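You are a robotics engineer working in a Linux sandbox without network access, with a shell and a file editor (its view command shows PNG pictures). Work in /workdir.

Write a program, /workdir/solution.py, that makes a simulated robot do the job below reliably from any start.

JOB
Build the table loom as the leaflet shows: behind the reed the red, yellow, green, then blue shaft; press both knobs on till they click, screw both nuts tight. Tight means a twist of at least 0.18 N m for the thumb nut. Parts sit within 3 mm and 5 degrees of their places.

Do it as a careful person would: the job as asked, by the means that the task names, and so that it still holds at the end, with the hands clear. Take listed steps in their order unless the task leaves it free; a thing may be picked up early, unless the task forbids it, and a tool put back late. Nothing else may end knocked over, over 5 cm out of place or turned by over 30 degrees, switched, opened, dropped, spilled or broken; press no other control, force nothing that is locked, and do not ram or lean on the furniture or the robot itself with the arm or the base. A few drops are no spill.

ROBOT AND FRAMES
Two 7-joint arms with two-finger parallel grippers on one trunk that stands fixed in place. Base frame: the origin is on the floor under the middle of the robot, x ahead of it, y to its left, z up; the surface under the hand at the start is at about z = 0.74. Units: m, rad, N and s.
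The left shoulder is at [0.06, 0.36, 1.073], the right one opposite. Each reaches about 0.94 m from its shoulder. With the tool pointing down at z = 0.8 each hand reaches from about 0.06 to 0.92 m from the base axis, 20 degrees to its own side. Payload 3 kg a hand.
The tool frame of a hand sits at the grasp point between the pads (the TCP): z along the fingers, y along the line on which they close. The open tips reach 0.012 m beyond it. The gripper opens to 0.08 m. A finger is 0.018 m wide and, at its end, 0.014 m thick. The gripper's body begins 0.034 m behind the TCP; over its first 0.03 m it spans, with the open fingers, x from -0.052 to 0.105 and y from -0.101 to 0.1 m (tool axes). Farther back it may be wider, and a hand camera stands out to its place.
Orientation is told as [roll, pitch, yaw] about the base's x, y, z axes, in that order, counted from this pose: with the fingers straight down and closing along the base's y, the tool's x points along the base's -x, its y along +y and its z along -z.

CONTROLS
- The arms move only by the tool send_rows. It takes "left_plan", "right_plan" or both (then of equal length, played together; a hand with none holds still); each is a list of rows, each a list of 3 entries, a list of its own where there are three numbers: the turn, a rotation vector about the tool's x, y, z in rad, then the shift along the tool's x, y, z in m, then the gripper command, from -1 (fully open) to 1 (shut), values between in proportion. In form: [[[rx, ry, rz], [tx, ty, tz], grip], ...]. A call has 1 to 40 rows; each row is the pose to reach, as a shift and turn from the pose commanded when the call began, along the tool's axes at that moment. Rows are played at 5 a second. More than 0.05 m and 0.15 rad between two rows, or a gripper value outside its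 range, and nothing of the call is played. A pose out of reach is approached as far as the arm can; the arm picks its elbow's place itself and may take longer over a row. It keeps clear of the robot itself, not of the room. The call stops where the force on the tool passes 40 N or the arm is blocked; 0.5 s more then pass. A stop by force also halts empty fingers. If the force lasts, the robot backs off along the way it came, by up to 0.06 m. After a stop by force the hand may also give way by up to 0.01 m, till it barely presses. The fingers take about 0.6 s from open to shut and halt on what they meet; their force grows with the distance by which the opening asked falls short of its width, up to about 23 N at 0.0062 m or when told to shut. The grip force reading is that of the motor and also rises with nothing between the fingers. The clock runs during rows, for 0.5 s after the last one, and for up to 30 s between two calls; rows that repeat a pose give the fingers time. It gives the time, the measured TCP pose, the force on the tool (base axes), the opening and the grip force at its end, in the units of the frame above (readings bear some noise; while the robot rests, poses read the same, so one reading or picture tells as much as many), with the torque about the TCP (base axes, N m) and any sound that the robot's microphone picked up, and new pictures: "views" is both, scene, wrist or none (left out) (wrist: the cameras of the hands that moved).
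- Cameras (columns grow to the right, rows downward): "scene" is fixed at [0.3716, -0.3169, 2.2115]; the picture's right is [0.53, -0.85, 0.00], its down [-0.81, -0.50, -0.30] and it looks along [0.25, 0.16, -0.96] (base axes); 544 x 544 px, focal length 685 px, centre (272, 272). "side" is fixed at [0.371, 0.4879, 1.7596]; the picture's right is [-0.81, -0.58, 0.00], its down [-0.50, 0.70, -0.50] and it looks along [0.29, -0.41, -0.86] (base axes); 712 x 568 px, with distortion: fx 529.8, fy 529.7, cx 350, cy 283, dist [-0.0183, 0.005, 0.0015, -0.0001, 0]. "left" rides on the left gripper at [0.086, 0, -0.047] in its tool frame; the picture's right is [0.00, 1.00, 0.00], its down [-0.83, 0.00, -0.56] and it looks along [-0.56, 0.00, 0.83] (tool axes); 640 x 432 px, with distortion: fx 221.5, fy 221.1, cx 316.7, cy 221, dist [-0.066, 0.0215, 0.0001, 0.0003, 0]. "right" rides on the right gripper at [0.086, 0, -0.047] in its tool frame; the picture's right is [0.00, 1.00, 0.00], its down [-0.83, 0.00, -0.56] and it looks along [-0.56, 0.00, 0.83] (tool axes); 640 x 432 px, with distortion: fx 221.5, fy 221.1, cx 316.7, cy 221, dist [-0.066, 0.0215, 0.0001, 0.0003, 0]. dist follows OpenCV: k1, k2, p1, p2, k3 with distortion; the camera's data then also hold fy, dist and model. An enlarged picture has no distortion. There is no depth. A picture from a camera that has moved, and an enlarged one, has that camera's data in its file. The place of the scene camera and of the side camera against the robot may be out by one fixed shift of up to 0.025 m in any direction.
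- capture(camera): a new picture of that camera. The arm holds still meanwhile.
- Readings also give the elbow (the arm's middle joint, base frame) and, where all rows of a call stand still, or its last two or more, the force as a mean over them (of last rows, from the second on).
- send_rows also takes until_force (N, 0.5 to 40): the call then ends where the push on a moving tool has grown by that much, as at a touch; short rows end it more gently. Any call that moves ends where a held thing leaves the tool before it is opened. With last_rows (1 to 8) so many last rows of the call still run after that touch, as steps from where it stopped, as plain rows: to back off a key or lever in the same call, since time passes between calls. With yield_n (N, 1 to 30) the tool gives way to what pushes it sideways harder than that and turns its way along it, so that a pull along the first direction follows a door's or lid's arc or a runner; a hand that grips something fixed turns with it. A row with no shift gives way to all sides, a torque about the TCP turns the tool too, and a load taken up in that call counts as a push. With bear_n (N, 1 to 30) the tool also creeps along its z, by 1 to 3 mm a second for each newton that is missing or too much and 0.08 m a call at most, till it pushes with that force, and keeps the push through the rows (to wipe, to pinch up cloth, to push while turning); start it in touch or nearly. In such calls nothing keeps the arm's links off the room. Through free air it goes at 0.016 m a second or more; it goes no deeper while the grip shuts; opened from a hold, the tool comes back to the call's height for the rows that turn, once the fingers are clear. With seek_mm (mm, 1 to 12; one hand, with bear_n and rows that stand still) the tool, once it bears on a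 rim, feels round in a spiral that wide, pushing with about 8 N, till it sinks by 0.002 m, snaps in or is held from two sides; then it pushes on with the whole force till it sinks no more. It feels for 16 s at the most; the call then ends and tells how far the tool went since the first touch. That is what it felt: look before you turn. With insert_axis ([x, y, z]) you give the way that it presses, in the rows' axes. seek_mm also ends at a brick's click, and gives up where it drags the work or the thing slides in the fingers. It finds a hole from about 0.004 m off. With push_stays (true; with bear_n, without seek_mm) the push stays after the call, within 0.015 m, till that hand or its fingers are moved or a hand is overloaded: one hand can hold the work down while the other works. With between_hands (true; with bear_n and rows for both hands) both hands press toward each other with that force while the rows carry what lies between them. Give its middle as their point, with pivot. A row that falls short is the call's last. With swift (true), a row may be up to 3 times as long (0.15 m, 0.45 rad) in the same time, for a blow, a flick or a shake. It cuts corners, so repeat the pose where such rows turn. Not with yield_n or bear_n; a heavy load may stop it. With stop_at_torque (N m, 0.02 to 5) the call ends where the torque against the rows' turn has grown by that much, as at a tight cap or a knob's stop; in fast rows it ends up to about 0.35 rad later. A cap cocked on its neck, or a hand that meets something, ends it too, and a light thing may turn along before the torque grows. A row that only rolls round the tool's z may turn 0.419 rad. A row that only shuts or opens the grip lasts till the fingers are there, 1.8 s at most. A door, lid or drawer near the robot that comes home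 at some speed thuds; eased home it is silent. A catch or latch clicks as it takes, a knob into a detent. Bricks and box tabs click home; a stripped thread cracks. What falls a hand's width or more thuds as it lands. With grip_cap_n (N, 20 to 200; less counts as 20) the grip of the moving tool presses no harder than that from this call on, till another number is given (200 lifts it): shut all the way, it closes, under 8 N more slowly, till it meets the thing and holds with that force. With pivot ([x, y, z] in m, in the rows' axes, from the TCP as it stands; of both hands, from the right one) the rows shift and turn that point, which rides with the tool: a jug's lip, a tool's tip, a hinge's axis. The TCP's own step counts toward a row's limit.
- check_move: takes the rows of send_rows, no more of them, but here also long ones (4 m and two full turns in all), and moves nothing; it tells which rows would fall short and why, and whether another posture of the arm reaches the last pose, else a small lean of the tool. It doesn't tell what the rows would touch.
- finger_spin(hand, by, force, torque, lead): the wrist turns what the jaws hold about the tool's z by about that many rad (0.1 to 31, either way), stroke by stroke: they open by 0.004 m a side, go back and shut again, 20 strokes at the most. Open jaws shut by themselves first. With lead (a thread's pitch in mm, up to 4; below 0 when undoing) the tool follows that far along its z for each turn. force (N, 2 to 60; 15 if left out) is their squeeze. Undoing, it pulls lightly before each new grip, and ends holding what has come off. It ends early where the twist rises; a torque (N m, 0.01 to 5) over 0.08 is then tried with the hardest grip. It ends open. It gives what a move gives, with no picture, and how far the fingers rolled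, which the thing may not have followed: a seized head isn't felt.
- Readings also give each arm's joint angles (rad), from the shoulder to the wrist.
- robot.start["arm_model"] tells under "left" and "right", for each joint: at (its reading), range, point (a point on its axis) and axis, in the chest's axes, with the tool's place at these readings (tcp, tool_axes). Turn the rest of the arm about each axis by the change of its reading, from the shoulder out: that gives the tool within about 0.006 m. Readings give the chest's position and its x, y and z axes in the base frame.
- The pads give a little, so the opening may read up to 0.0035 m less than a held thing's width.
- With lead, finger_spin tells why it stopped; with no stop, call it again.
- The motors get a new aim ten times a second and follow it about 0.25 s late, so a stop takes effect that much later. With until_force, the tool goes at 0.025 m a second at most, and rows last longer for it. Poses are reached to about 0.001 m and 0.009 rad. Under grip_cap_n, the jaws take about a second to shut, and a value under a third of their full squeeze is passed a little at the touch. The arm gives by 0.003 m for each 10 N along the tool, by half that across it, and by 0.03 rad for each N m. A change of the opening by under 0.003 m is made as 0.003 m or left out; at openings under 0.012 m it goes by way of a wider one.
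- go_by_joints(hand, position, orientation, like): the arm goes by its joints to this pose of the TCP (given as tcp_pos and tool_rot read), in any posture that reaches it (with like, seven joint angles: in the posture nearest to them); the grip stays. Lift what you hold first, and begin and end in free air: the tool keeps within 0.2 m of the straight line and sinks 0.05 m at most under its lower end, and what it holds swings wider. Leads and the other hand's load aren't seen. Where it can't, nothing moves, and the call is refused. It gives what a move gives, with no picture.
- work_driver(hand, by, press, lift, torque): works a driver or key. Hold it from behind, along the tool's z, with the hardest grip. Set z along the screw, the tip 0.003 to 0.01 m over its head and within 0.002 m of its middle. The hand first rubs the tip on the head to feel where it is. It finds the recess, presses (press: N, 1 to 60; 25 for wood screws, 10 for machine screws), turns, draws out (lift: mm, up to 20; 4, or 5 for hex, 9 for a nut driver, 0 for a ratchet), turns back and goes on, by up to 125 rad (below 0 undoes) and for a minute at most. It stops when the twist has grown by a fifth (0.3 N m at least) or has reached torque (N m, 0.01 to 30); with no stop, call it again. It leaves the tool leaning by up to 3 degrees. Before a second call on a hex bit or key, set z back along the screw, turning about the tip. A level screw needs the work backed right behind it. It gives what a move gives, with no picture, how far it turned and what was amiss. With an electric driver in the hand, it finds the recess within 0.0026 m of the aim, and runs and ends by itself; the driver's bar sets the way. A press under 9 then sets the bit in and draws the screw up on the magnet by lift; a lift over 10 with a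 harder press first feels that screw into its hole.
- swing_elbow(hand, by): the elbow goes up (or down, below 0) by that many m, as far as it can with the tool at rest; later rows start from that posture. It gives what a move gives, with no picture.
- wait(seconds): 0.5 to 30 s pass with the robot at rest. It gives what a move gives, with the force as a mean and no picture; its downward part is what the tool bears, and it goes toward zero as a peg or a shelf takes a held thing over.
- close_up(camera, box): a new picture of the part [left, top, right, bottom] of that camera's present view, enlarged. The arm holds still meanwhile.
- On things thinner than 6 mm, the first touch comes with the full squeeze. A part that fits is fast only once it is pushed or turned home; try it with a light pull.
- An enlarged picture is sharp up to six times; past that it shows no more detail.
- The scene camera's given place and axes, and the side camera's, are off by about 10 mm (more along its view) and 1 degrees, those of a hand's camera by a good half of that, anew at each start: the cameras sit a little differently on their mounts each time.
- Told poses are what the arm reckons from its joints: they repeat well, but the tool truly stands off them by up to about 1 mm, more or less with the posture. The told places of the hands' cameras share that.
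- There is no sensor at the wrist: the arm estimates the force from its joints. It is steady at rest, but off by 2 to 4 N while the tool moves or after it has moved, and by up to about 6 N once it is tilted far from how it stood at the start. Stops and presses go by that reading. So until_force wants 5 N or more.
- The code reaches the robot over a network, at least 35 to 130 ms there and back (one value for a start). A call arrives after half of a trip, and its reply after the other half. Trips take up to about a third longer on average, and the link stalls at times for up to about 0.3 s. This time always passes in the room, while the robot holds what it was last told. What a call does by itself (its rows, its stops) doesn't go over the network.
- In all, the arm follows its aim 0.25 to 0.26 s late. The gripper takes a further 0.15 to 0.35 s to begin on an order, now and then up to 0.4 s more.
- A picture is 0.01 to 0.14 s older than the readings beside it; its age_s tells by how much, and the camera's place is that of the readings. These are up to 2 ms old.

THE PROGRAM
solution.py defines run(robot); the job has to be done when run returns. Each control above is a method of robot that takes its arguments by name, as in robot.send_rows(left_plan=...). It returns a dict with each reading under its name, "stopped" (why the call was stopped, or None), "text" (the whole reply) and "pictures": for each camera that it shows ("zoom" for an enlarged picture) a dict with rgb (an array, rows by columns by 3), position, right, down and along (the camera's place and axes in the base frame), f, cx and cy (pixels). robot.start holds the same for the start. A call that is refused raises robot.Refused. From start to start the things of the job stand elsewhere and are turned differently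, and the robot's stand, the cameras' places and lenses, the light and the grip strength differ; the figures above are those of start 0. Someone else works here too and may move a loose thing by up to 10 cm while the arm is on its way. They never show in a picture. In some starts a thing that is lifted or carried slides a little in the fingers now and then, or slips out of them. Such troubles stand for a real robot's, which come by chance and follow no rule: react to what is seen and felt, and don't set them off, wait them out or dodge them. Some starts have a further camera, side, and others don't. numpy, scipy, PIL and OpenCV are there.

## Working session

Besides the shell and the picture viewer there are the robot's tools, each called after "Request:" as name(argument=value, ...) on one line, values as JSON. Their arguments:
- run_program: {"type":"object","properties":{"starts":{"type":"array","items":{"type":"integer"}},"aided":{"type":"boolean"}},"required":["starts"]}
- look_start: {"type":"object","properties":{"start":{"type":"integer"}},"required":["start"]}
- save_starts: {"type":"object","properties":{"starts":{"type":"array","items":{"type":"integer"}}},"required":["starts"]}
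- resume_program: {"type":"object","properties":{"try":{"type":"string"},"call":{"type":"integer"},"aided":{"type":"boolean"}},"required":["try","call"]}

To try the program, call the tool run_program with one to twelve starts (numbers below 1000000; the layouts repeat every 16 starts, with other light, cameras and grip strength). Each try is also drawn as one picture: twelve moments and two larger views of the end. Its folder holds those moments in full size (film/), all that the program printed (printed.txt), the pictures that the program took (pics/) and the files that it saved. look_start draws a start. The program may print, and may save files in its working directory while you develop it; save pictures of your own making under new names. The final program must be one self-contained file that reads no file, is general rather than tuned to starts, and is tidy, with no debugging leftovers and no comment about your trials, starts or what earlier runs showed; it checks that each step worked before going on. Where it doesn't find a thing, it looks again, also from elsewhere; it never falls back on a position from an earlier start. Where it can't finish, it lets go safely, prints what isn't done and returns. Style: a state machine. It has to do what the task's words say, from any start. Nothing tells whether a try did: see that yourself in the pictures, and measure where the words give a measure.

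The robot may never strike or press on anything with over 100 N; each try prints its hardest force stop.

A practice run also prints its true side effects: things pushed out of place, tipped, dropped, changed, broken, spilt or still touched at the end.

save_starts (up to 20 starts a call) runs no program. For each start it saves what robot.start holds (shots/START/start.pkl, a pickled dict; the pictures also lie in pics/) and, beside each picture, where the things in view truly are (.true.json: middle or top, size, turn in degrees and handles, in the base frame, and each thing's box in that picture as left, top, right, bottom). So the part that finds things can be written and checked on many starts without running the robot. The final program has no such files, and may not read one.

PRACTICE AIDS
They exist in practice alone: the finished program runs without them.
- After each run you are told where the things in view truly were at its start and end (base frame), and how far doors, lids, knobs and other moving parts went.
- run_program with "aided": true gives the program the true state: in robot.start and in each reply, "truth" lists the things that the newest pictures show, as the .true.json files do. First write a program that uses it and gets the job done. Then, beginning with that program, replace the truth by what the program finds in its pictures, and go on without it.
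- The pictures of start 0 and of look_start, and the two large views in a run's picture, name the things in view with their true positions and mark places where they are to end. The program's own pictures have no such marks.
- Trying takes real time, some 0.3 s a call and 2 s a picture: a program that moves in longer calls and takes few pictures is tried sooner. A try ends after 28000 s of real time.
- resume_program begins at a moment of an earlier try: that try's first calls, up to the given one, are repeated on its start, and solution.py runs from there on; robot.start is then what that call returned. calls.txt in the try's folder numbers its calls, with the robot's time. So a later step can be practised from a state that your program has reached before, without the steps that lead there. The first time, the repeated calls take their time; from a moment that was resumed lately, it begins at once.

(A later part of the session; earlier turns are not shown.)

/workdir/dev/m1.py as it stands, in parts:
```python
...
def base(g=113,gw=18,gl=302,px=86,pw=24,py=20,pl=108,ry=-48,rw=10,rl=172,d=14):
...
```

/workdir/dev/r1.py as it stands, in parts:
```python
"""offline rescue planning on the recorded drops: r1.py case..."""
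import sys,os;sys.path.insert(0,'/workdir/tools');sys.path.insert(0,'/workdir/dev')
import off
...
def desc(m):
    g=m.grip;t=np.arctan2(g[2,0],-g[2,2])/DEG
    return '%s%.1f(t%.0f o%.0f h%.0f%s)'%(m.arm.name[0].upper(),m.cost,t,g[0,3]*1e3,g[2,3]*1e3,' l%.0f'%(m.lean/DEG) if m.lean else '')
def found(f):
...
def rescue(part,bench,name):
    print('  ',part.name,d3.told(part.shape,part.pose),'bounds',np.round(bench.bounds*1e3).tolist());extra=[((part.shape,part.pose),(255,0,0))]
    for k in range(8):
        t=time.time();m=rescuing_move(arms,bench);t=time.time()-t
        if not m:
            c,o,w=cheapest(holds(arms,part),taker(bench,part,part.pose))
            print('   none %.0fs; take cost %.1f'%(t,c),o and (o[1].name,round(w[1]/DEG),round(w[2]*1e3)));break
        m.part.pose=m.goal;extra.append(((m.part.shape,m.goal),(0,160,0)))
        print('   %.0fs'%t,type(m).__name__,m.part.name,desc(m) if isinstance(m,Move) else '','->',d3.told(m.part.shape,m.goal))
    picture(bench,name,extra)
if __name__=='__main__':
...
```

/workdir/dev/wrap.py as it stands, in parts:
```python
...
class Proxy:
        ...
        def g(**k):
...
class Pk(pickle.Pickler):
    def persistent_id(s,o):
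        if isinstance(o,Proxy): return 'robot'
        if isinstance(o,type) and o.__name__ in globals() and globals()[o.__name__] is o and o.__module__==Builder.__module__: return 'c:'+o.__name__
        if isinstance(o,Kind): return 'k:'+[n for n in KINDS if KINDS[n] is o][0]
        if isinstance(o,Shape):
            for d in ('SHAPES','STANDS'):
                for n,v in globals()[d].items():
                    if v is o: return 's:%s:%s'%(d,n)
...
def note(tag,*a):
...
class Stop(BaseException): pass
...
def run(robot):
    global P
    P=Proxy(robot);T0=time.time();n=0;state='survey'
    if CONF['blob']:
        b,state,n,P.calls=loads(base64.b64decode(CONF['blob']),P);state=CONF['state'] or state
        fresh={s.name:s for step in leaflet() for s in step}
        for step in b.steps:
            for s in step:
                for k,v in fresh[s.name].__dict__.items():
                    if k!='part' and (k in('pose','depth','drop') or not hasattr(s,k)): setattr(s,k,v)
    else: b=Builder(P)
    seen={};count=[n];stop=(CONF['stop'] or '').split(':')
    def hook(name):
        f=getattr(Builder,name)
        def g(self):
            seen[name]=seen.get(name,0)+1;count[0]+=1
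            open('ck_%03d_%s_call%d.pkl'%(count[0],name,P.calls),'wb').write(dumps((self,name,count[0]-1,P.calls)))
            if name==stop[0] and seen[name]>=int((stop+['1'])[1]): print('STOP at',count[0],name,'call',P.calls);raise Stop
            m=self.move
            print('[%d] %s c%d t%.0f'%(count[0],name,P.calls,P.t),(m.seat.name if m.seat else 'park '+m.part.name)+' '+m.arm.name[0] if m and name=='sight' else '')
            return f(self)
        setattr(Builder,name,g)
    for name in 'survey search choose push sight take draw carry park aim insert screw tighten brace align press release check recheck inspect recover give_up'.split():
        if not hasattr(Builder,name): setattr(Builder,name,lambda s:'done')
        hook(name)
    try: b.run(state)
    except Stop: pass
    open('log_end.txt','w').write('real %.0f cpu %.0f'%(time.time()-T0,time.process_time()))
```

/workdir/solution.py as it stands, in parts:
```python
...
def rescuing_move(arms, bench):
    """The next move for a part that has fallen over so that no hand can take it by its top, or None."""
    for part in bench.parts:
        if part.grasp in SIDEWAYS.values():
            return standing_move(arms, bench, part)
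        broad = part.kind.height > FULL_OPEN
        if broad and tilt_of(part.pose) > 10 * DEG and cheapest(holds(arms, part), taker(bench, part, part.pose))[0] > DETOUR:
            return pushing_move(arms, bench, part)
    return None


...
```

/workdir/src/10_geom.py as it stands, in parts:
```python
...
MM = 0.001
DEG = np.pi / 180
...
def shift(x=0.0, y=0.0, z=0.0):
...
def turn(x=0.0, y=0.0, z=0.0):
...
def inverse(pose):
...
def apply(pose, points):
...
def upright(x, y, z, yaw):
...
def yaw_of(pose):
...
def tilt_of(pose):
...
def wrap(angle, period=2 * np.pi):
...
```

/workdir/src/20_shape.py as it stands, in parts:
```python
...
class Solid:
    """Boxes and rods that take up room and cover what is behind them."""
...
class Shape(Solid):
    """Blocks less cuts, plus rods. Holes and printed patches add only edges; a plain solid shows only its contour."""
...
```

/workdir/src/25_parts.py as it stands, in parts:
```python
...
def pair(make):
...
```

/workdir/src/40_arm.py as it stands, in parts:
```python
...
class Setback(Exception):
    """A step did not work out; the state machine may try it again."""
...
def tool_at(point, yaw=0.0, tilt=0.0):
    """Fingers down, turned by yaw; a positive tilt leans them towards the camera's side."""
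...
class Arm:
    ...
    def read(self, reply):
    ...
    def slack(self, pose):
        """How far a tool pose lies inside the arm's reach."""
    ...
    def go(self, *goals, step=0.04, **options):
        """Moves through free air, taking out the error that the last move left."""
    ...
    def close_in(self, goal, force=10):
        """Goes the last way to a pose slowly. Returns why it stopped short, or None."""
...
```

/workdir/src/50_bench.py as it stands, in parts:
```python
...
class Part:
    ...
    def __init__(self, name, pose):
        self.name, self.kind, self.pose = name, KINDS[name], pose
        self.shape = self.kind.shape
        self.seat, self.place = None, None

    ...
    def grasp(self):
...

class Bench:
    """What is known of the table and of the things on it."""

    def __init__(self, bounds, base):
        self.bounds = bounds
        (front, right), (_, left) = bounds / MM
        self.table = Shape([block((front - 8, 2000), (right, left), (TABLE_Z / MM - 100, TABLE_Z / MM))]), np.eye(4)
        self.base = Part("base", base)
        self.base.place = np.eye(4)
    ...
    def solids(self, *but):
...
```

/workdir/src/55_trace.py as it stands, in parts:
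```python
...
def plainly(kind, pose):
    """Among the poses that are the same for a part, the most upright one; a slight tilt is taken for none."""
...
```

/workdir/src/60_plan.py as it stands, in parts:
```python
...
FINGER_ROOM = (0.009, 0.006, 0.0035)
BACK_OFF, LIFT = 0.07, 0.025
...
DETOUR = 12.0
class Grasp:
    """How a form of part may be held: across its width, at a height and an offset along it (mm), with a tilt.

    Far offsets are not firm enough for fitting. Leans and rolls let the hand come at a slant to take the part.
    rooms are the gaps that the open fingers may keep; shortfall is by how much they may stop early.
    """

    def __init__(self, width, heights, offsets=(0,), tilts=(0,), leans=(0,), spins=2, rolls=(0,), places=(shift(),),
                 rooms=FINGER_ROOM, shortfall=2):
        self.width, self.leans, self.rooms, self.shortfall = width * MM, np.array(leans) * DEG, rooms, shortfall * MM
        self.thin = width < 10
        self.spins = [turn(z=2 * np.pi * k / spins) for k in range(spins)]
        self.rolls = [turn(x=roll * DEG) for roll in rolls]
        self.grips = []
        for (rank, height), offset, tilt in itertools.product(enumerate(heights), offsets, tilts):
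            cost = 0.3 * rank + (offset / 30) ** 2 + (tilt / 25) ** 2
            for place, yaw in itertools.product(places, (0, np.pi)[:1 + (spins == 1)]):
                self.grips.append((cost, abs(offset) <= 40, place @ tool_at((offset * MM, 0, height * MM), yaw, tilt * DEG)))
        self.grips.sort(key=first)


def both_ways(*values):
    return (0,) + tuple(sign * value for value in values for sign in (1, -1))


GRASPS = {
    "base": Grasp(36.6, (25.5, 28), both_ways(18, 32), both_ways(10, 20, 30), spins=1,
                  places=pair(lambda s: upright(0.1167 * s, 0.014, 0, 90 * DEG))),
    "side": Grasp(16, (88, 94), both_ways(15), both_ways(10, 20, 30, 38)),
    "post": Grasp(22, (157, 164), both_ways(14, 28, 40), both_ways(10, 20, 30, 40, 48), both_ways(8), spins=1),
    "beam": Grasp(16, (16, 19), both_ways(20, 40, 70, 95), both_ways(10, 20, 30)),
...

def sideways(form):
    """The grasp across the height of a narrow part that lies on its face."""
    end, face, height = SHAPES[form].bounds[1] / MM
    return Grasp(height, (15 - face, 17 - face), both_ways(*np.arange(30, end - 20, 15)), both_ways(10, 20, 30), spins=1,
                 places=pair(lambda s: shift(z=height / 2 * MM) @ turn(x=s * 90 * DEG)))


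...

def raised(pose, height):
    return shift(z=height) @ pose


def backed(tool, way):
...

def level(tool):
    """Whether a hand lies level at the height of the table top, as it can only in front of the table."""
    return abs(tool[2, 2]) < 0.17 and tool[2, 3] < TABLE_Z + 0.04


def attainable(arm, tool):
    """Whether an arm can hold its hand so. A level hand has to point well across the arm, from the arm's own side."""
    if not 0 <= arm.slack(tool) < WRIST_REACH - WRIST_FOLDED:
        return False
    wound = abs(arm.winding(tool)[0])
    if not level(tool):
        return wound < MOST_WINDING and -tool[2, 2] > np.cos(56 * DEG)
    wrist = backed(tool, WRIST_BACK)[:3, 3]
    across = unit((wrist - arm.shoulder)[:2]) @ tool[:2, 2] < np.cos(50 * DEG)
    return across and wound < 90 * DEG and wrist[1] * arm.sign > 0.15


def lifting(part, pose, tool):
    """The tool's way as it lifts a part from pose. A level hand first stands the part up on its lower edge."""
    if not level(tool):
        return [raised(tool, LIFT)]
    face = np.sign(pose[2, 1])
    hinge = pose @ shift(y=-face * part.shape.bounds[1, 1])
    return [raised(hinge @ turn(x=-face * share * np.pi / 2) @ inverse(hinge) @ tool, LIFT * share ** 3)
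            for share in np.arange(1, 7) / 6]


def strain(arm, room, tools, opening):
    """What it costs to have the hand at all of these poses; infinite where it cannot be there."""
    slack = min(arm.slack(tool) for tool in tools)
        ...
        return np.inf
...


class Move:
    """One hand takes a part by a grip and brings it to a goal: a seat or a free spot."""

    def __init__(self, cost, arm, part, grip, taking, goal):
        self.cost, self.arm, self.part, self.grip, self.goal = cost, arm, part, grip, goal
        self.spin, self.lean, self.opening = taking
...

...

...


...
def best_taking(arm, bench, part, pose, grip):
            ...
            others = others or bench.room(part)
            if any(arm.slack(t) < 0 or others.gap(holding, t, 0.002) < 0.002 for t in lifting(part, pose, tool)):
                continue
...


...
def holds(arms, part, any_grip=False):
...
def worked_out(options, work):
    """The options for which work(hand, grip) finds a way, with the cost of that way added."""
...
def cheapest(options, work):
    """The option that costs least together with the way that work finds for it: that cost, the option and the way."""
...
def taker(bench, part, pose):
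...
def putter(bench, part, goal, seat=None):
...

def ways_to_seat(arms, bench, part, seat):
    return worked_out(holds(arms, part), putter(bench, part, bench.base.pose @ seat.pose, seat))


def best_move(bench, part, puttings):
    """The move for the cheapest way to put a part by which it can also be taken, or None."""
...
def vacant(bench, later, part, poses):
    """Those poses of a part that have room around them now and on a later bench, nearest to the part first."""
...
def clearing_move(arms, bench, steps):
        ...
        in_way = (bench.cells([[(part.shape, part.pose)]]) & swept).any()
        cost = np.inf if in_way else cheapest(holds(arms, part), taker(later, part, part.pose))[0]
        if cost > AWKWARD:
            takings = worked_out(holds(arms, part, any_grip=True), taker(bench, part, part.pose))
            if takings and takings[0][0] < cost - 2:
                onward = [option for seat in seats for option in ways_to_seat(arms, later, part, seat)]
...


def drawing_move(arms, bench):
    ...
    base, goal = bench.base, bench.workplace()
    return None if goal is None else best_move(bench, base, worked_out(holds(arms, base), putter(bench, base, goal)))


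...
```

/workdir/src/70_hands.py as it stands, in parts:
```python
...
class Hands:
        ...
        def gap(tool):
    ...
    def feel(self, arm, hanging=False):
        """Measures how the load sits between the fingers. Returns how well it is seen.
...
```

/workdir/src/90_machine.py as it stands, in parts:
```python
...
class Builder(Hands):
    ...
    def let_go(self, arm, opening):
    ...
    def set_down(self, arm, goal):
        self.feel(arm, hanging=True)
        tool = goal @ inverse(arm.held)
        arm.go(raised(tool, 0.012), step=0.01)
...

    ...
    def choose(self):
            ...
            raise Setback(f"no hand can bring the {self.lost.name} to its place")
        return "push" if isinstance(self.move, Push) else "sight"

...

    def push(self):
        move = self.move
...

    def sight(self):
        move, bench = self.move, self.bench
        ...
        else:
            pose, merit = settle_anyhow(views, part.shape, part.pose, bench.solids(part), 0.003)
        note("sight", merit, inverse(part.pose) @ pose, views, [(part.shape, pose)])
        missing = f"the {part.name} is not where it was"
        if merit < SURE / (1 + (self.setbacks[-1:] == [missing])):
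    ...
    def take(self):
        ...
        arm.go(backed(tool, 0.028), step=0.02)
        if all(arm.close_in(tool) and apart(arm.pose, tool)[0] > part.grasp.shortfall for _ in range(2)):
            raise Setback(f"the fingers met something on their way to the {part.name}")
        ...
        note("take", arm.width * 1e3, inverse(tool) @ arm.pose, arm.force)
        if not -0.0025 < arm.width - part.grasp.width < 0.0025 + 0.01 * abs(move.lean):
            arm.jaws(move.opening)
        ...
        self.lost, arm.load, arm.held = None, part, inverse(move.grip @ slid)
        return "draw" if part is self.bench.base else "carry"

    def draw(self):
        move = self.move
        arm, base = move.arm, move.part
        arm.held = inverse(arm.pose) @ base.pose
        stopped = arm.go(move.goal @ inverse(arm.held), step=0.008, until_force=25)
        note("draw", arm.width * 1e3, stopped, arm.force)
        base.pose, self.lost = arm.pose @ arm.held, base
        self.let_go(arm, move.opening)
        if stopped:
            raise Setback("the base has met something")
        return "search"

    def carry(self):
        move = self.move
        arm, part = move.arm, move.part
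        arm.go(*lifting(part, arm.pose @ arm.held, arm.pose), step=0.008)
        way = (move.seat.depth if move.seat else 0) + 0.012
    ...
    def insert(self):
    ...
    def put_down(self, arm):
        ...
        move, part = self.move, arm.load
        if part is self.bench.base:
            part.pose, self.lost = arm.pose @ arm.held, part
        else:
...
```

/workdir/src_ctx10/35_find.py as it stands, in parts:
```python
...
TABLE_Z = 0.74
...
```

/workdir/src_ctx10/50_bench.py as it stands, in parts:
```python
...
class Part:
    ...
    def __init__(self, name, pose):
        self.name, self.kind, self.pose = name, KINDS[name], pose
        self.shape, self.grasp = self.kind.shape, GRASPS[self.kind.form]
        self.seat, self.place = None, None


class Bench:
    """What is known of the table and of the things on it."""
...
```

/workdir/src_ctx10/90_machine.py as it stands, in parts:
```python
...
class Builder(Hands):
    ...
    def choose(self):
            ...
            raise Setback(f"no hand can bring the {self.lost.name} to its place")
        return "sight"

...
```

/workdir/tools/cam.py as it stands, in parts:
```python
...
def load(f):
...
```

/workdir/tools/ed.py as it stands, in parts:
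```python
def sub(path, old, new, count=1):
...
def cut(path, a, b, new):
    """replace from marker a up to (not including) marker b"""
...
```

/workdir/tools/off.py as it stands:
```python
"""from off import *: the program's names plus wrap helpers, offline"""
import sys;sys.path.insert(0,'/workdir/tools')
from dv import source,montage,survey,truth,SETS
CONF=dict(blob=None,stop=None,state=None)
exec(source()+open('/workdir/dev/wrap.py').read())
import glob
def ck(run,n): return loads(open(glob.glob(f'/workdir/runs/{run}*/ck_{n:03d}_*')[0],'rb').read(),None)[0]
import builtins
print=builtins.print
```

```bash
cd /workdir && cp -r src src_ctx12 && cat tools/ed.py && cat src/55_trace.py | sed -n 1,175p && sed -n 160,190p src/20_shape.py
```

```text
def sub(path, old, new, count=1):
    path='/workdir/src/'+path if '/' not in path else path
    s=open(path).read()
    assert s.count(old)>=1, (path, old)
    open(path,'w').write(s.replace(old,new,count))
def cut(path, a, b, new):
    """replace from marker a up to (not including) marker b"""
    path='/workdir/src/'+path if '/' not in path else path
    s=open(path).read()
    i=s.index(a); j=s.index(b,i+1) if b else len(s)
    open(path,'w').write(s[:i]+new+s[j:])
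# ---------------------------------------------------------------- finding a part that lies anyhow

COARSE = 3
BEARINGS = 12
HIGHEST_REST = 0.2
QUARTER_TURNS = [turn(*vector) for vector in Rotation.create_group("O").as_rotvec()]


class Skin:
    """Points on the box round a part, painted and other ones, and the edges that it shows from each of many sides."""

    def __init__(self, kind, dice, count=100):
        self.shape = shape = kind.shape
        size, mark = np.ptp(shape.bounds, axis=0), MARKS.get(kind.form, shape)
        faces = np.tile(size.prod() / size, 2)
        normals = np.vstack([np.eye(3), -np.eye(3)])[dice.choice(6, 4000, p=faces / faces.sum())]
        points = shape.middle + size * np.where(normals, normals / 2, dice.uniform(-0.5, 0.5, normals.shape))
        painted = np.any([np.all((points > low - 0.001) & (points < high + 0.001), 1) for low, high in mark.filled], 0)
        groups = [np.flatnonzero(painted == flag) for flag in (False, True)]
        chosen = np.concatenate([group[:count] for group in groups])
        self.points, self.normals, self.painted = points[chosen], normals[chosen], painted[chosen].astype(int)
        self.areas = np.array([max(1, len(group) / count) for group in groups])[self.painted] * faces.sum() / len(points)
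        self.sides, edges, counts = unit(dice.normal(size=(400, 3))), [], []
        for eye in shape.middle + 0.35 * self.sides:
            points, tangents = shape.outline(eye)
            seen = dice.permutation(np.flatnonzero(~shape.hides(eye, points)))
            edges.append(np.stack([points, points + 0.001 * tangents])[:, np.resize(seen, count)])
            counts.append(len(seen))
        self.edges, self.richness = np.array(edges, np.float32), np.array(counts) / np.mean(counts)


class Clues:
    """Where a view differs from what is known of the bench, where it shows a lost part's paint, and its edges."""

    def __init__(self, view, bench, lost):
        self.view, eye = view, view.pose[:3, 3]
        rgb = cv2.blur(view.rgb, (COARSE, COARSE))[::COARSE, ::COARSE]
        pixels = COARSE * np.moveaxis(np.indices(rgb.shape[:2])[::-1], 0, -1)
        self.rays = np.dstack([(pixels - view.centre) / view.focal, np.ones(rgb.shape[:2])]) @ view.pose[:3, :3].T
        scene = [(*bench.table, "table")] + [(*stand, "pine") for stand in bench.stands]
        plain = len(scene)
        scene += [(Solid(part.shape.bounds) if part.grasp.thin else part.shape, part.pose, part.kind.paint)
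                  for part in bench.parts if part is not lost] + [(*solid, "black") for solid in view.own]
        ends = eye + self.rays.reshape(-1, 3)
        depths = np.array([shape.depth(apply(inverse(pose), eye), apply(inverse(pose), ends)) for shape, pose, _ in scene])
        self.depth, nearest = depths.min(0).reshape(rgb.shape[:2]), depths.argmin(0).reshape(rgb.shape[:2])
        cell = (eye + self.rays * np.minimum(self.depth, 9)[..., None])[..., :2] - bench.bounds[0]
        known = (nearest > 0) | (view.sample(np.pad(bench.free, 1).astype(np.float32), cell[..., ::-1] / GRAIN + 1) > 0.5)
        like = {paint: np.minimum(4 * likeness(view, paint, rgb), 1) for paint in PAINTS}
        usual = np.take_along_axis(np.array([like[paint] for _, _, paint in scene]), nearest[None], 0)[0]
        self.maps = known * np.array([0.5 * (0.8 - usual) * (nearest < plain), like[lost.kind.paint] - usual])
        slopes = [cv2.Sobel(view.tone, cv2.CV_32F, *order, scale=25) for order in ((1, 0), (0, 1))]
        steps = cv2.Canny(*(slope.astype(np.int16) for slope in slopes), 30, 60, L2gradient=True) > 0
        doubled = cv2.blur(((slopes[0] + 1j * slopes[1]) ** 2).sum(2).view(np.float32).reshape(*steps.shape, 2), (3, 3))
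        bearing = np.arctan2(doubled[..., 1], doubled[..., 0]) / 2 + np.pi / 2
        alike = [steps & (np.abs(wrap(bearing - k * np.pi / BEARINGS, np.pi)) < 0.28) for k in range(BEARINGS)]
        self.misses = np.minimum([cv2.distanceTransform(np.uint8(~these), cv2.DIST_L2, 3) for these in alike], 40)
        self.spacing = np.array([4 * cv2.blur(np.minimum(miss, 12), (25, 25)) for miss in self.misses])

    def visible(self, seen):
        """Which points, given in the camera's frame, are in view; and their rows and columns."""
        pixels = self.view.pixel(seen)
        column, row = np.moveaxis(np.clip(pixels + 0.5, 0, self.view.size - COARSE), -1, 0).astype(int)
        return self.view.shows(pixels) & (seen[..., 2] < self.depth[row // COARSE, column // COARSE] + 0.004), row, column

    def score(self, skin, poses, blur):
        """How well the colours and how well the edges speak for the part at each of the poses, give or take blur."""
        local = (inverse(self.view.pose) @ poses).astype(np.float32)
        turns = local[:, :3, :3].transpose(0, 2, 1)
        eyes = -(turns @ local[:, :3, 3:])[..., 0]
        seen = skin.points.astype(np.float32) @ turns + local[:, None, :3, 3]
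        facing = np.maximum(eyes @ skin.normals.T - np.sum(skin.points * skin.normals, 1), 0) * skin.areas
        facing /= np.maximum(seen[..., 2], 0.2) ** 3
        visible, row, column = self.visible(seen)
        colour = (facing * visible * self.maps[skin.painted, (row + 1) // COARSE, (column + 1) // COARSE]).sum(1)
        side = ((eyes - skin.shape.middle) @ skin.sides.T).argmax(1)
        seen, ahead = np.moveaxis(skin.edges[side] @ turns[:, None] + local[:, None, None, :3, 3], 1, 0)
        visible, row, column = self.visible(seen)
        run = self.view.pixel(ahead) - self.view.pixel(seen)
        where = np.rint(np.arctan2(run[..., 1], run[..., 0]) * BEARINGS / np.pi).astype(int) % BEARINGS, row, column
        width = blur * self.view.focal / np.maximum(seen[..., 2], 0.2)
        odds = np.maximum(self.spacing[where] / (2.5 * width), 1) * np.exp(-0.5 * (self.misses[where] / width) ** 2)
        return np.array([colour, (visible * np.log(0.4 + 0.6 * odds)).mean(1) * skin.richness[side]])

    def guesses(self, skin, dice, count):
        """Poses in which the part might have come to rest, each with one point of it at a telling pixel."""
        point = dice.integers(len(skin.points), size=count)
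        telling = np.maximum(self.maps.reshape(2, -1) - 0.2, 1e-9)
        pixel = np.choose(skin.painted[point], [dice.choice(len(chance), count, p=chance / chance.sum()) for chance in telling])
        roll = np.where(dice.random(count) < 0.6, dice.choice([-90, 0, 90], count), dice.uniform(-110, 110, count))
        poses = np.tile(np.eye(4), (count, 1, 1))
        poses[:, :3, :3] = Rotation.from_euler("xz", np.c_[roll, dice.uniform(0, 360, count)], degrees=True).as_matrix()
        offsets = np.einsum("nij,nj->ni", poses[:, :3, :3], skin.points[point])
        support = TABLE_Z + np.minimum(0.025 * dice.exponential(size=count) ** 2, HIGHEST_REST) * (dice.random(count) < 0.6)
        heights = support + offsets[:, 2] - (poses[:, 2, :3] @ skin.shape.corners.T).min(1)
        eye, rays = self.view.pose[:3, 3], self.rays.reshape(-1, 3)[pixel]
        poses[:, :3, 3] = eye + rays * ((heights - eye[2]) / rays[:, 2])[:, None] - offsets
        return poses


def climb(score, shape, poses, dice, steps, fewest):
    """Improves poses by chance trials of the given sizes, and drops the poorest. Returns the others, best first."""
    lever = np.maximum(np.roll(np.ptp(shape.bounds, axis=0), 1), np.roll(np.ptp(shape.bounds, axis=0), 2)) / 2
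    for step in steps:
        tries = max(6, 1500 // len(poses))
        sixes = step * dice.normal(size=(len(poses), tries, 6)) * (dice.random((len(poses), tries, 6)) < 0.4)
        sixes[:, 0] = 0
        sixes = sixes.reshape(-1, 6)
        changes = np.tile(np.eye(4), (len(sixes), 1, 1))
        changes[:, :3, :3], changes[:, :3, 3] = Rotation.from_rotvec(sixes[:, 3:] / lever).as_matrix(), sixes[:, :3]
        trials = np.repeat(poses, tries, 0) @ shift(*shape.middle) @ changes @ shift(*-shape.middle)
        floor = TABLE_Z - (trials[:, 2, :3] @ shape.corners.T).min(1)
        trials[:, 2, 3] = np.clip(trials[:, 2, 3], floor, floor + HIGHEST_REST)
        scores = score(trials, step).reshape(-1, tries)
        best = np.argsort(-scores.max(1))[:max(fewest, int(0.88 * len(poses)))]
        poses = trials.reshape(-1, tries, 4, 4)[best, scores.argmax(1)[best]]
    return poses


def plainly(kind, pose):
    """Among the poses that are the same for a part, the most upright one; a slight tilt is taken for none."""
    up, middle = pose[2, :3], kind.shape.middle
    if kind.form == "roller":
        pose = pose @ turn(x=-np.arctan2(up[1], up[2]))
    elif kind.form == "top" and up[2] < 0:
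        pose = pose @ shift(*middle) @ turn(x=np.pi) @ shift(*-middle)
    if tilt_of(pose) > (10 if kind.round else 2.5) * DEG:
        return pose @ turn(z=-np.arctan2(up[0], up[1]) * kind.round)
    return upright(*apply(pose, middle), yaw_of(pose)) @ shift(*-middle)


def settle_anyhow(views, shape, pose, others, play):
    """Fits a solid that need not stand upright. Returns its pose and how well its edges agree."""
    level = upright(*apply(pose, shape.middle), yaw_of(pose))
    group = Group([(shape, inverse(level) @ pose)])
    length, width, height = np.abs(group.corners).max(0)
    spread = play * np.array([1, 1, 0.5, 0.5 / max(width, height), 0.5 / length, 0.9 / max(length, width)])
    fit, merit = settle(views, group, level, spread, others)
    return fit @ inverse(level) @ pose, merit


def trace(views, bench, part, within):
    """The likeliest pose of a lost part, in any attitude, up to about some way from where it was; and how well it fits."""
    kind, shape, middle, dice = part.kind, part.shape, np.r_[part.shape.middle, 1], np.random.default_rng(0)
    skin, clues = Skin(kind, dice), [Clues(view, bench, part) for view in views]

    def evidence(poses, blur):
        return np.hstack([np.mean([clue.score(skin, some, blur) for clue in clues], 0)
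                          for some in np.array_split(poses, 1 + len(poses) // 1000)])

    def strayed(poses):
        return np.sum((((poses - part.pose) @ middle)[:, :2] / within) ** 2, 1)

    def score(poses, step):
        return weights @ evidence(poses, max(0.7 * step, 0.001)) + 0.15 * (poses[:, 2, 2] > 0.95) - strayed(poses)

    poses = np.vstack([clue.guesses(skin, dice, 30000 // len(clues)) for clue in clues] + [part.pose[None]])
    first_look = evidence(poses, 0.012)
    weights = np.array([1 / max(first_look[0].max(), 1e-6), 1])
    poses = poses[np.argsort(strayed(poses) - weights @ first_look)[:400]]
    poses = climb(score, shape, poses, dice, np.geomspace(0.012, 0.0015, 30), 10)
    turned = poses[0] @ shift(*shape.middle) @ QUARTER_TURNS @ shift(*-shape.middle)
    poses = climb(score, shape, np.vstack([turned, poses]), dice, np.geomspace(0.005, 0.0007, 16), 34)
    fits = []
    for pose in poses[:3]:
        for play in (0.002, 0.001):
            pose, agreed = settle_anyhow(views, shape, plainly(kind, pose), bench.solids(part), play)
        twin = any(other is shape and np.linalg.norm((at - pose) @ middle) < 0.012 for other, at in bench.solids(part))
        fits.append((score(pose[None], 0)[0], plainly(kind, pose), agreed * (not twin)))
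    note("trace", part.name, str([(round(float(fit[0]), 2), round(fit[2], 2)) for fit in fits]), apply(max(fits, key=first)[1], shape.middle) * 1e3, yaw_of(max(fits, key=first)[1]) / DEG, max(fits, key=first)[1][2, :3] * 100, views, [(shape, max(fits, key=first)[1])])
    return max(fits, key=first)[1:]


        back = inverse(pose)
        hidden |= shape.hides(apply(back, eye), apply(back, points), 0.0007)
    return hidden


class Room:
    """The boxes of a number of placed solids, for asking how near something comes to them."""

    def __init__(self, solids):
        self.middles = np.vstack([apply(pose, shape.filled.mean(1)) for shape, pose in solids])
        self.axes = np.vstack([np.tile(pose[:3, :3].T, (len(shape.filled), 1, 1)) for shape, pose in solids])
        self.halves = np.vstack([(shape.filled[:, 1] - shape.filled[:, 0]) / 2 for shape, _ in solids])

    def gap(self, boxes, pose, most=0.04):
        """The least distance of boxes at pose from the solids, as far as a parting plane shows it."""
        middles, halves, own = apply(pose, boxes.mean(1)), (boxes[:, 1] - boxes[:, 0]) / 2, pose[:3, :3].T
        between = self.middles[:, None] - middles
        rough = np.abs(between @ own.T) - halves - np.einsum("mj,mjk->mk", self.halves, np.abs(self.axes @ own.T))[:, None]
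        solid, box = np.nonzero(rough.max(2) < most)
        if not len(solid):
            return most
        axes = self.axes[solid]
        crossed = unit(np.cross(axes[:, :, None], own).reshape(-1, 9, 3))
        normals = np.concatenate([axes, crossed], 1)
        gaps = (np.abs(np.einsum("nad,nd->na", normals, between[solid, box]))
                - np.einsum("naj,nj->na", np.abs(normals @ axes.transpose(0, 2, 1)), self.halves[solid])
                - np.einsum("naj,nj->na", np.abs(normals @ own.T), halves[box]))
        gaps[np.abs(normals).sum(2) < 0.5] = -1
        return min(most, np.maximum(gaps.max(1), rough[solid, box].max(1)).min())
```

```bash
cd /workdir && cat > src/65_fallen.py <<'EOF'
# ---------------------------------------------------------------- parts that have fallen over
# No finger gets under a part that lies on its face, so it is pinched from above where it can be: across its height,
# across a bar of its frame, or by a stud or tab. A light part is then stood up by a level hand at the table's front
# edge; a heavy one is raised on its own lower edge.

HEAVY = ("post", "side")
INSETS = (0.014, 0.024, 0.07)


def faces(x, z, yaw=0):
    """Frames at a point of a part's middle plane (mm), with z pointing out of either face."""
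    return pair(lambda s: shift(x * MM, 0, z * MM) @ turn(x=s * 90 * DEG) @ turn(z=yaw * DEG))


def across(width, depth, places, offsets=(), tilts=(15, 30), **options):
    return Grasp(width, (depth,), both_ways(*offsets), both_ways(*tilts), spins=1, places=places, by_tips=True, **options)


LYING = {
    "beam": across(26, -4, faces(0, 13), (30, 60, 75, 90)),
    "top": across(16, 4, faces(0, 8), (30, 45, 60, 75)),
    "cap": across(24, -7, faces(0, 12), (30, 45, 60, 75)),
    "shaft": across(14, 1, faces(0, 97.5) + faces(76.75, 50, 90) + faces(-76.75, 50, 90), (12, 24), (15, 30, 45, 60),
                    shortfall=5, overshoot=4),
    "reed": across(13.6, 1, faces(0, 127) + faces(79.4, 94.5, 90) + faces(-79.4, 94.5, 90), (12,), (15, 30, 45, 60),
                   shortfall=5, overshoot=4),
    "post": across(6, -7, faces(0, 183, 90), tilts=(20, 36, 42, 48, 54)),
    "side": across(9.5, -4, faces(145.25, 104, 90) + faces(-145.25, 104, 90), tilts=(20, 36, 42, 48, 54), rooms=(0.0017,)),
}


def guided_move(bench, part, takings, way):
    """The cheapest move that leads a part through the poses of a way without lifting it, or None."""
    room = bench.room(part)
    if any(room.gap(part.shape.filled, raised(pose, 0.003), 0.001) < -0.003 for pose in way):
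        return None
    cost, option, _ = cheapest(takings, lambda arm, grip: (
        np.mean([strain(arm, room, [raised(pose @ grip, 0.002)], part.grasp.width) for pose in way]), None))
    return option and Move(cost, option[1], part, option[2], option[3], way[-1], way)


def righting_move(arms, bench, part):
    """The move that stands a fallen part up again, or None."""
    takings = ways_to_take(arms, bench, part)
    if part.kind.form in HEAVY:
        face = np.sign(part.pose[2, 1])
        hinge = shift(y=-face * part.shape.bounds[1, 1])
        angles = np.linspace(0, -face * tilt_of(part.pose), 13)[1:]
        return guided_move(bench, part, takings, [part.pose @ hinge @ turn(x=angle) @ inverse(hinge) for angle in angles])
    takings = [(cost, arm, grip, way) for cost, arm, grip, way in takings
               if abs(grip[2, 1]) > 0.9 and (abs(grip[1, 2]) > 0.99 or not GRASPS[part.kind.form].thin)]
    (front, right), (_, left) = bench.bounds
    spots = [upright(front + inset, y, TABLE_Z, yaw) for inset in INSETS for y in np.arange(right + 0.1, left - 0.1, 0.05)
             for yaw in np.arange(0, 2 * np.pi, 15 * DEG)]
    moves = []
    for spot in vacant(bench, bench, part, spots) if takings else []:
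        cost, option, goal = cheapest(takings, putter(bench, part, spot))
        moves += [Move(cost, option[1], part, option[2], option[3], goal)] if option else []
        if len(moves) == 24:
            break
    return min(moves, key=lambda move: move.cost, default=None)


def laid_flat(part, bench):
    """The pose in which a part that is let go will lie: on the stand under its middle, or on the table."""
    middle, height = apply(part.pose, part.shape.middle), TABLE_Z
    for shape, pose in bench.stands:
        if np.all(np.abs(apply(inverse(pose), middle)[:2]) < shape.bounds[1, :2]):
            height = max(height, pose[2, 3] + shape.bounds[1, 2])
    flat = upright(*middle[:2], height + part.shape.bounds[1, 1], yaw_of(part.pose))
    return flat @ turn(x=np.sign(part.pose[2, 1]) * np.pi / 2) @ shift(*-part.shape.middle)


def dragging_move(arms, bench, part):
    """The shortest move that slides a fallen part to where it can be stood up, or None."""
    pose, takings = part.pose, ways_to_take(arms, bench, part)
    centre, best = shift(*apply(pose, part.shape.middle)), None
    slides = itertools.product((0.05, 0.1, 0.15, 0.2), np.arange(8) * np.pi / 4, np.array(both_ways(40, 80)) * DEG)
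    for length, heading, yaw in sorted(slides, key=lambda slide: slide[0] + 0.1 * abs(slide[2])) if takings else []:
        step = length * (turn(z=yaw_of(pose) + heading)[:3, 0])
        way = [centre @ upright(*share * step, share * yaw) @ inverse(centre) @ pose for share in np.arange(1, 9) / 8]
        inside = np.all(np.abs(apply(way[-1], part.shape.middle)[:2] - bench.bounds.mean(0)) < np.ptp(bench.bounds, axis=0) / 2 - 0.04)
        move = inside and guided_move(bench, part, takings, way)
        if move:
            part.pose = way[-1]
            part.pose = laid_flat(part, bench)
            onward, part.pose = righting_move(arms, bench, part), pose
            if onward and (not best or move.cost + onward.cost < best[0]):
                best = move.cost + onward.cost, move
            if onward and onward.cost < DETOUR:
                break
    return best and best[1]


def rescuing_move(arms, bench):
    """The next move for a part that has fallen over so that no hand can take it by its top, or None."""
    for part in bench.parts:
        form = part.kind.form
        part.grasp = GRASPS[form]
        if form in LYING and tilt_of(part.pose) > 10 * DEG and ease_of_taking(arms, bench, part) > DETOUR:
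            part.grasp = LYING[form]
            move = righting_move(arms, bench, part) or dragging_move(arms, bench, part)
            if move:
                return move
            part.grasp = GRASPS[form]
    return None

EOF
python - <<'EOF'
import sys;sys.path.insert(0,'/workdir/tools')
from ed import *
f='60_plan.py'
cut(f,'    Far offsets are not firm','def both_ways','''    Far offsets are not firm enough for fitting. Leans and rolls let the hand come at a slant to take the part.
    rooms are the gaps that the open fingers may keep; they may stop early by shortfall and feel on by overshoot.
    With by_tips the heights are those of the fingers' lowest corner.
    """

    def __init__(self, width, heights, offsets=(0,), tilts=(0,), leans=(0,), spins=2, rolls=(0,), places=(shift(),),
                 rooms=FINGER_ROOM, shortfall=2, overshoot=0, by_tips=False):
        self.width, self.leans, self.rooms = width * MM, np.array(leans) * DEG, rooms
        self.shortfall, self.overshoot, self.thin = shortfall * MM, overshoot * MM, width < 10
        self.spins = [turn(z=2 * np.pi * k / spins) for k in range(spins)]
        self.rolls = [turn(x=roll * DEG) for roll in rolls]
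        self.grips = []
        for (rank, height), offset, tilt in itertools.product(enumerate(heights), offsets, tilts):
            cost = 0.3 * rank + (offset / 30) ** 2 / (1 + 8 * by_tips) + (tilt / 25) ** 2
            corner = shift(0.009 * np.sign(tilt), 0, -0.012) if by_tips else shift()
            for place, yaw in itertools.product(places, (0, np.pi)[:1 + (spins == 1)]):
                grip = place @ tool_at((offset * MM, 0, height * MM), yaw, tilt * DEG) @ corner
                self.grips.append((cost, abs(offset) <= 40, grip))
        self.grips.sort(key=first)


''')
cut(f,'def sideways(form)','def raised','')
cut(f,'def level(tool)','def attainable','')
sub(f,'    if not level(tool):\n        return wound < MOST','    if abs(tool[2, 2]) > 0.17:\n        return wound < MOST')
cut(f,'def lifting','def strain','')
sub(f,'''            if any(arm.slack(t) < 0 or others.gap(holding, t, 0.002) < 0.002 for t in lifting(part, pose, tool)):''','''            if arm.slack(raised(tool, LIFT)) < 0 or others.gap(holding, raised(tool, LIFT), 0.002) < 0.002:''')
sub(f,'''    """One hand takes a part by a grip and brings it to a goal: a seat or a free spot."""

    def __init__(self, cost, arm, part, grip, taking, goal):
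        self.cost, self.arm, self.part, self.grip, self.goal = cost, arm, part, grip, goal''','''    """One hand takes a part by a grip and brings it to a goal: through the air, or along a way on the table."""

    def __init__(self, cost, arm, part, grip, taking, goal, way=None):
        self.cost, self.arm, self.part, self.grip, self.goal, self.way = cost, arm, part, grip, goal, way''')
sub(f,'def ways_to_seat(','''def ways_to_take(arms, bench, part):
    return worked_out(holds(arms, part, any_grip=True), taker(bench, part, part.pose))


def ease_of_taking(arms, bench, part):
    return cheapest(holds(arms, part), taker(bench, part, part.pose))[0]


def ways_to_seat(''')
sub(f,'cheapest(holds(arms, part), taker(later, part, part.pose))[0]','ease_of_taking(arms, later, part)')
sub(f,'            takings = worked_out(holds(arms, part, any_grip=True), taker(bench, part, part.pose))','            takings = ways_to_take(arms, bench, part)')
sub(f,'        takings = worked_out(holds(arms, part, any_grip=True), taker(bench, part, part.pose))\n        move = takings','        takings = ways_to_take(arms, bench, part)\n        move = takings')
sub(f,'''    return None if goal is None else best_move(bench, base, worked_out(holds(arms, base), putter(bench, base, goal)))''','''    move = None if goal is None else best_move(bench, base, worked_out(holds(arms, base), putter(bench, base, goal)))
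    if move:
        move.way = [move.goal]
    return move''')
import re
for f in ('60_plan.py','65_fallen.py'):
    s=open('/workdir/src/'+f).read().replace('ease_of_taking','cost_of_taking');open('/workdir/src/'+f,'w').write(s)
f='50_bench.py'
cut(f,'        self.shape = self.kind.shape','class Bench','''        self.shape, self.grasp = self.kind.shape, GRASPS[self.kind.form]
        self.seat, self.place = None, None


''')
f='55_trace.py'
sub(f,'''    if tilt_of(pose) > (10''','''    if abs(up[1]) > np.cos(4 * DEG) and not kind.round:
        return upright(*apply(pose, middle), yaw_of(pose)) @ turn(x=np.sign(up[1]) * np.pi / 2) @ shift(*-middle)
    if tilt_of(pose) > (10''')
sub(f,'Solid(part.shape.bounds) if part.grasp.thin','Solid(part.shape.bounds) if GRASPS[part.kind.form].thin')
f='90_machine.py'
cut(f,'    def push(self):','    def sight(self)','')
sub(f,'        return "push" if isinstance(self.move, Push) else "sight"','        return "sight"')
sub(f,'''bench.solids(part), 0.003)
''','''bench.solids(part), 0.003)
            pose = plainly(part.kind, pose)
''')
sub(f,'''        if all(arm.close_in(tool) and apart''','''        beyond = backed(tool, -part.grasp.overshoot)
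        if all(arm.close_in(beyond) and apart''')
sub(f,'''if not -0.0025 < arm.width - part.grasp.width < 0.0025 + 0.01''','''if not -0.003 < arm.width - part.grasp.width < 0.003 + 0.01''')
sub(f,'''        return "draw" if part is self.bench.base else "carry"''','''        return "draw" if move.way else "carry"''')
cut(f,'    def draw(self):','    def carry','''    def draw(self):
        move = self.move
        arm, part = move.arm, move.part
        arm.held = inverse(arm.pose) @ part.pose
        stopped = arm.go(*(pose @ inverse(arm.held) for pose in move.way), step=0.008, until_force=25)
        note("draw", arm.width * 1e3, stopped, arm.force)
        part.pose, self.lost = arm.pose @ arm.held, part
        self.let_go(arm, move.opening)
        if stopped:
            raise Setback(f"the {part.name} has met something")
        return "search"

''')
sub(f,'arm.go(*lifting(part, arm.pose @ arm.held, arm.pose), step=0.008)','arm.go(raised(arm.pose, LIFT), step=0.008)')
sub(f,'''        self.feel(arm, hanging=True)
        tool = goal @ inverse(arm.held)''','''        if arm.load.grasp in GRASPS.values():
            self.feel(arm, hanging=True)
        tool = goal @ inverse(arm.held)''')
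sub(f,'''        if part is self.bench.base:
            part.pose, self.lost = arm.pose @ arm.held, part''','''        if move.way:
            part.pose, self.lost = arm.pose @ arm.held, part''')
EOF
sed -i 's/^    for p in bench.parts: p.__dict__.pop(.grasp.,None)/    for p in bench.parts: p.grasp=GRASPS[p.kind.form]/' dev/r1.py
python - <<'EOF'
s=open('/workdir/dev/r1.py').read()
s=s.replace("m.part.pose=m.goal;extra","m.part.pose=m.goal\n        if tilt_of(m.goal)>.2: m.part.pose=laid_flat(m.part,bench)\n        extra")
s=s.replace("""    g=m.grip;t=np.arctan2(g[2,0],-g[2,2])/DEG
    return '%s%.1f(t%.0f o%.0f h%.0f%s)'%(m.arm.name[0].upper(),m.cost,t,g[0,3]*1e3,g[2,3]*1e3,' l%.0f'%(m.lean/DEG) if m.lean else '')""","""    g=m.grip
    return '%s%.1f %s at %s z %s open %.0f'%(m.arm.name[0].upper(),m.cost,'drawn' if m.way else 'carried',g[:3,3]*1e3,np.round(g[:3,2]*10),m.opening*1e3)""")
open('/workdir/dev/r1.py','w').write(s)
s=open('/workdir/dev/wrap.py').read()
s=s.replace("        if isinstance(o,Shape):","        if isinstance(o,Grasp):\n            for d in ('GRASPS','LYING'):\n                for n,v in globals()[d].items():\n                    if v is o: return 's:%s:%s'%(d,n)\n        if isinstance(o,Shape):").replace('choose push sight','choose sight')
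s=s.replace("        fresh={s.name","        for p in (b.bench.parts if b.bench else []):\n            if not hasattr(p.__dict__.get('grasp'),'overshoot'): p.grasp=GRASPS[p.kind.form]\n        if b.move and not hasattr(b.move,'way'): b.move.way=None\n        fresh={s.name")
open('/workdir/dev/wrap.py','w').write(s)
EOF
export OMP_NUM_THREADS=1; (timeout 550 python dev/r1.py 046_start1013:789 046_start1012:1264 043_start1006:833 041:08 > tmp/ra.txt 2>&1 &) ; timeout 550 python dev/r1.py 046_start1011:498 041:11  041:16 041:04 041:07 > tmp/rb.txt 2>&1; sleep 20; cat tmp/ra.txt tmp/rb.txt
```

```text
046_start1013:789
   reed 0.907 -0.390 0.761 yaw  -91 up -0.00  1.00 -0.00 bounds [[516.0, -796.0], [996.0, 592.0]]
   1s Move reed R4.8 carried at [-12.  13. 127.] z [  0. -10.  -0.] open 21 -> 0.530 -0.596 0.807 yaw  150 up  0.00  0.00  1.00
   none 0s; take cost 0.4 ('right', 0, 26)
046_start1012:1264
   reed 0.774 -0.442 0.761 yaw   92 up -0.00 -1.00  0.01 bounds [[516.0, -824.0], [996.0, 540.0]]
   1s Move reed R3.4 carried at [-12. -13. 127.] z [ 0. 10. -0.] open 26 -> 0.530 -0.624 0.807 yaw  -30 up  0.00  0.00  1.00
   none 0s; take cost 0.4 ('right', 0, 26)
043_start1006:833
   reed 0.905 -0.339 0.760 yaw  -90 up -0.00 -1.00  0.01 bounds [[516.0, -724.0], [996.0, 636.0]]
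   7s Move reed R8.4 drawn at [ 79.4 -15.9  84.3] z [0. 9. 5.] open 32 -> 0.805 -0.339 0.760 yaw  -50 up -0.00 -1.00  0.01
   0s Move reed R3.8 carried at [-12. -13. 127.] z [ 0. 10. -0.] open 26 -> 0.540 -0.574 0.807 yaw -150 up  0.00  0.00  1.00
   none 0s; take cost 0.4 ('right', 0, 26)
041:08
   red shaft 0.838 -0.339 0.791 yaw   91 up -0.01 -0.79  0.62 bounds [[516.0, -736.0], [996.0, 648.0]]
   none 1s; take cost inf None
046_start1011:498
   beam 0.754 0.092 0.747 yaw   -1 up -0.00 -1.00  0.03 bounds [[516.0, -800.0], [996.0, 612.0]]
   1s Move beam L5.8 carried at [65.6 -9.9 13. ] z [ 3. 10. -0.] open 33 -> 0.530 0.400 0.753 yaw -135 up  0.00  0.00  1.00
   none 0s; take cost 0.5 ('left', 0, 34)
041:11
   post 0.719 -0.710 0.749 yaw  -46 up -0.00  1.00 -0.00 bounds [[516.0, -736.0], [996.0, 648.0]]
   none 0s; take cost 7.7 ('right', -8, 43)
041:16
   reed cap 0.788 0.216 0.750 yaw   -6 up  0.00 -1.00  0.02 bounds [[516.0, -736.0], [996.0, 648.0]]
   none 1s; take cost inf None
041:04
   truth cloth roller [0.589, -0.361, 0.769] 37.0 94
   truth warp roller [0.662, -0.373, 0.761] -180.0 90
   trace cloth roller [(1.72, 0.81), (1.84, 0.77), (1.85, 0.78)] [ 588.6 -362.7  767.3] -89.95 [-6.5 -0.  99.8]
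   cloth roller 0.589 -0.363 0.767 yaw  -90 up -0.07 -0.00  1.00 bounds [[516.0, -736.0], [996.0, 648.0]]
   none 0s; take cost 0.1 ('right', 0, 49)
041:07
   truth blue heddle shaft [0.803, -0.341, 0.797] -90.0 6
   trace blue shaft [(1.62, 0.68), (1.62, 0.68), (1.62, 0.7)] [ 802.2 -340.8  796. ] -89.68 [-0.4 -9.9 99.5]
   blue shaft 0.802 -0.341 0.796 yaw  -90 up -0.00 -0.10  1.00 bounds [[516.0, -736.0], [996.0, 648.0]]
   none 0s; take cost 1.8 ('right', -4, 15)
```

```bash
cd /workdir && grep "sight c" runs/046_start1010/log.txt | cut -c1-70 && cat > dev/r3.py <<'EOF'
"""synthetic topples in real benches: r3.py RUN CK[,CK..]"""
import sys;sys.path.insert(0,'/workdir/dev')
from r1 import *
def toppled(part,bench,sign,slide):
    """falls about its lower edge until it touches something"""
    p0=part.pose
    if part.grasp.thin: p0=raised(p0,.015)
    p0=p0@shift(y=sign*slide)
    hinge=shift(y=sign*part.shape.bounds[1,1]);room=bench.room(part);last=p0
    for a in np.arange(2,112,1.)*DEG:
        p=p0@hinge@turn(x=-sign*a)@inverse(hinge)
        if room.gap(Shape([part.shape.bounds]).filled,raised(p,.0012),.001)<0: break
        last=p
    return plainly(part.kind,last)
for n in sys.argv[2].split(','):
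  for sign in (1,-1):
    b=ck(sys.argv[1],int(n));bench=b.bench;part=b.move.part
    for p in bench.parts: p.grasp=GRASPS[p.kind.form]
    bench.table=Bench(bench.bounds,bench.base.pose).table
    part.pose=toppled(part,bench,sign,.004)
    rescue(part,bench,'s_%s_%d'%(n,sign))
EOF
```

```text
[3] sight c50 t102 park base r
[8] sight c66 t166 park base r
[13] sight c83 t200 right side l
[23] sight c149 t272 left side l
[33] sight c210 t341 warp roller r
[41] sight c249 t385 cloth roller r
[49] sight c290 t432 warp knob r
[57] sight c324 t492 cloth knob r
[65] sight c352 t543 back beam r
[73] sight c390 t582 front beam l
[86] sight c461 t661 left post r
[94] sight c503 t722 right post r
[104] sight c568 t796 red shaft r
[112] sight c606 t845 yellow shaft r
[120] sight c647 t895 green shaft r
[128] sight c685 t942 blue shaft r
[136] sight c724 t989 castle top l
[144] sight c765 t1035 left nut l
[156] sight c799 t1261 park nut l
[161] sight c811 t1284 right nut r
[167] sight c834 t1342 right nut r
[179] sight c870 t1581 reed r
[187] sight c905 t1622 reed cap l
```

```bash
cd /workdir && export OMP_NUM_THREADS=1; (timeout 570 python dev/r3.py 046_start1010 104,112,120,128,179 > tmp/ra.txt 2>&1 &) ; timeout 570 python dev/r3.py 046_start1010 13,23,65,73,86,94,187 > tmp/rb.txt 2>&1; sleep 20; cat tmp/ra.txt tmp/rb.txt | sed 's/bounds.*//'
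```

```text
   side 0.894 0.322 0.789 yaw   -0 up -0.00 -0.24  0.97 
   0s Move side L5.7 drawn at [-145.2  -10.7  106.9] z [-0.  7. -7.] open 13 -> 0.894 0.310 0.789 yaw   -0 up -0.00  0.00  1.00
   none 0s; take cost 1.7 ('left', 0, 28)
   side 0.894 0.248 0.760 yaw   -0 up -0.00  0.97  0.26 
   0s Move side L5.7 drawn at [-145.2   10.7  106.9] z [ 0. -7. -7.] open 13 -> 0.894 0.302 0.789 yaw   -0 up -0.00 -0.00  1.00
   none 0s; take cost 1.4 ('left', 0, 34)
   side 0.835 0.357 0.789 yaw  176 up  0.00  0.00  1.00 
   none 0s; take cost 0.3 ('left', 0, 34)
   side 0.836 0.365 0.789 yaw  176 up  0.00  0.00  1.00 
   none 0s; take cost 0.3 ('left', 0, 34)
   beam 0.776 0.123 0.753 yaw    1 up -0.00 -0.82  0.57 
   none 0s; take cost inf None
   beam 0.777 0.080 0.747 yaw    1 up  0.00  1.00  0.00 
   8s Move beam L4.0 carried at [-60.   8.  13.] z [  0. -10.  -0.] open 38 -> 0.530 0.218 0.753 yaw   30 up  0.00  0.00  1.00
   none 0s; take cost 0.5 ('left', 0, 34)
   beam 0.792 0.058 0.747 yaw    6 up  0.00 -1.00  0.00 
   1s Move beam L9.3 carried at [ 76.8 -10.9  13. ] z [ 5.  9. -0.] open 44 -> 0.530 0.418 0.753 yaw -120 up  0.00  0.00  1.00
   none 0s; take cost 0.5 ('left', 0, 34)
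   beam 0.798 0.009 0.747 yaw    6 up  0.00  1.00  0.00 
   none 0s; take cost inf None
   post 0.723 -0.639 0.836 yaw   10 up  0.00  0.00  1.00 
   none 0s; take cost 1.3 ('right', 0, 40)
   post 0.724 -0.647 0.836 yaw   10 up  0.00  0.00  1.00 
   none 0s; take cost 1.3 ('right', 0, 40)
   post 0.863 -0.542 0.837 yaw   12 up -0.00 -0.21  0.98 
   none 0s; take cost 1.4 ('right', 0, 40)
   post 0.890 -0.675 0.750 yaw   12 up  0.00  1.00  0.00 
   none 0s; take cost inf None
   reed cap 0.799 0.177 0.750 yaw    1 up  0.00 -1.00  0.00 
   14s Move reed cap L3.6 carried at [-60.  -5.  12.] z [ 0. 10. -0.] open 42 -> 0.530 0.318 0.752 yaw  -45 up  0.00  0.00  1.00
   none 0s; take cost 0.1 ('left', 0, 40)
   reed cap 0.799 0.123 0.750 yaw    1 up  0.00  1.00  0.00 
   7s Move reed cap L3.9 carried at [-60.   5.  12.] z [  0. -10.  -0.] open 42 -> 0.530 0.168 0.752 yaw   30 up  0.00  0.00  1.00
   none 0s; take cost 0.1 ('right', 0, 40)
```

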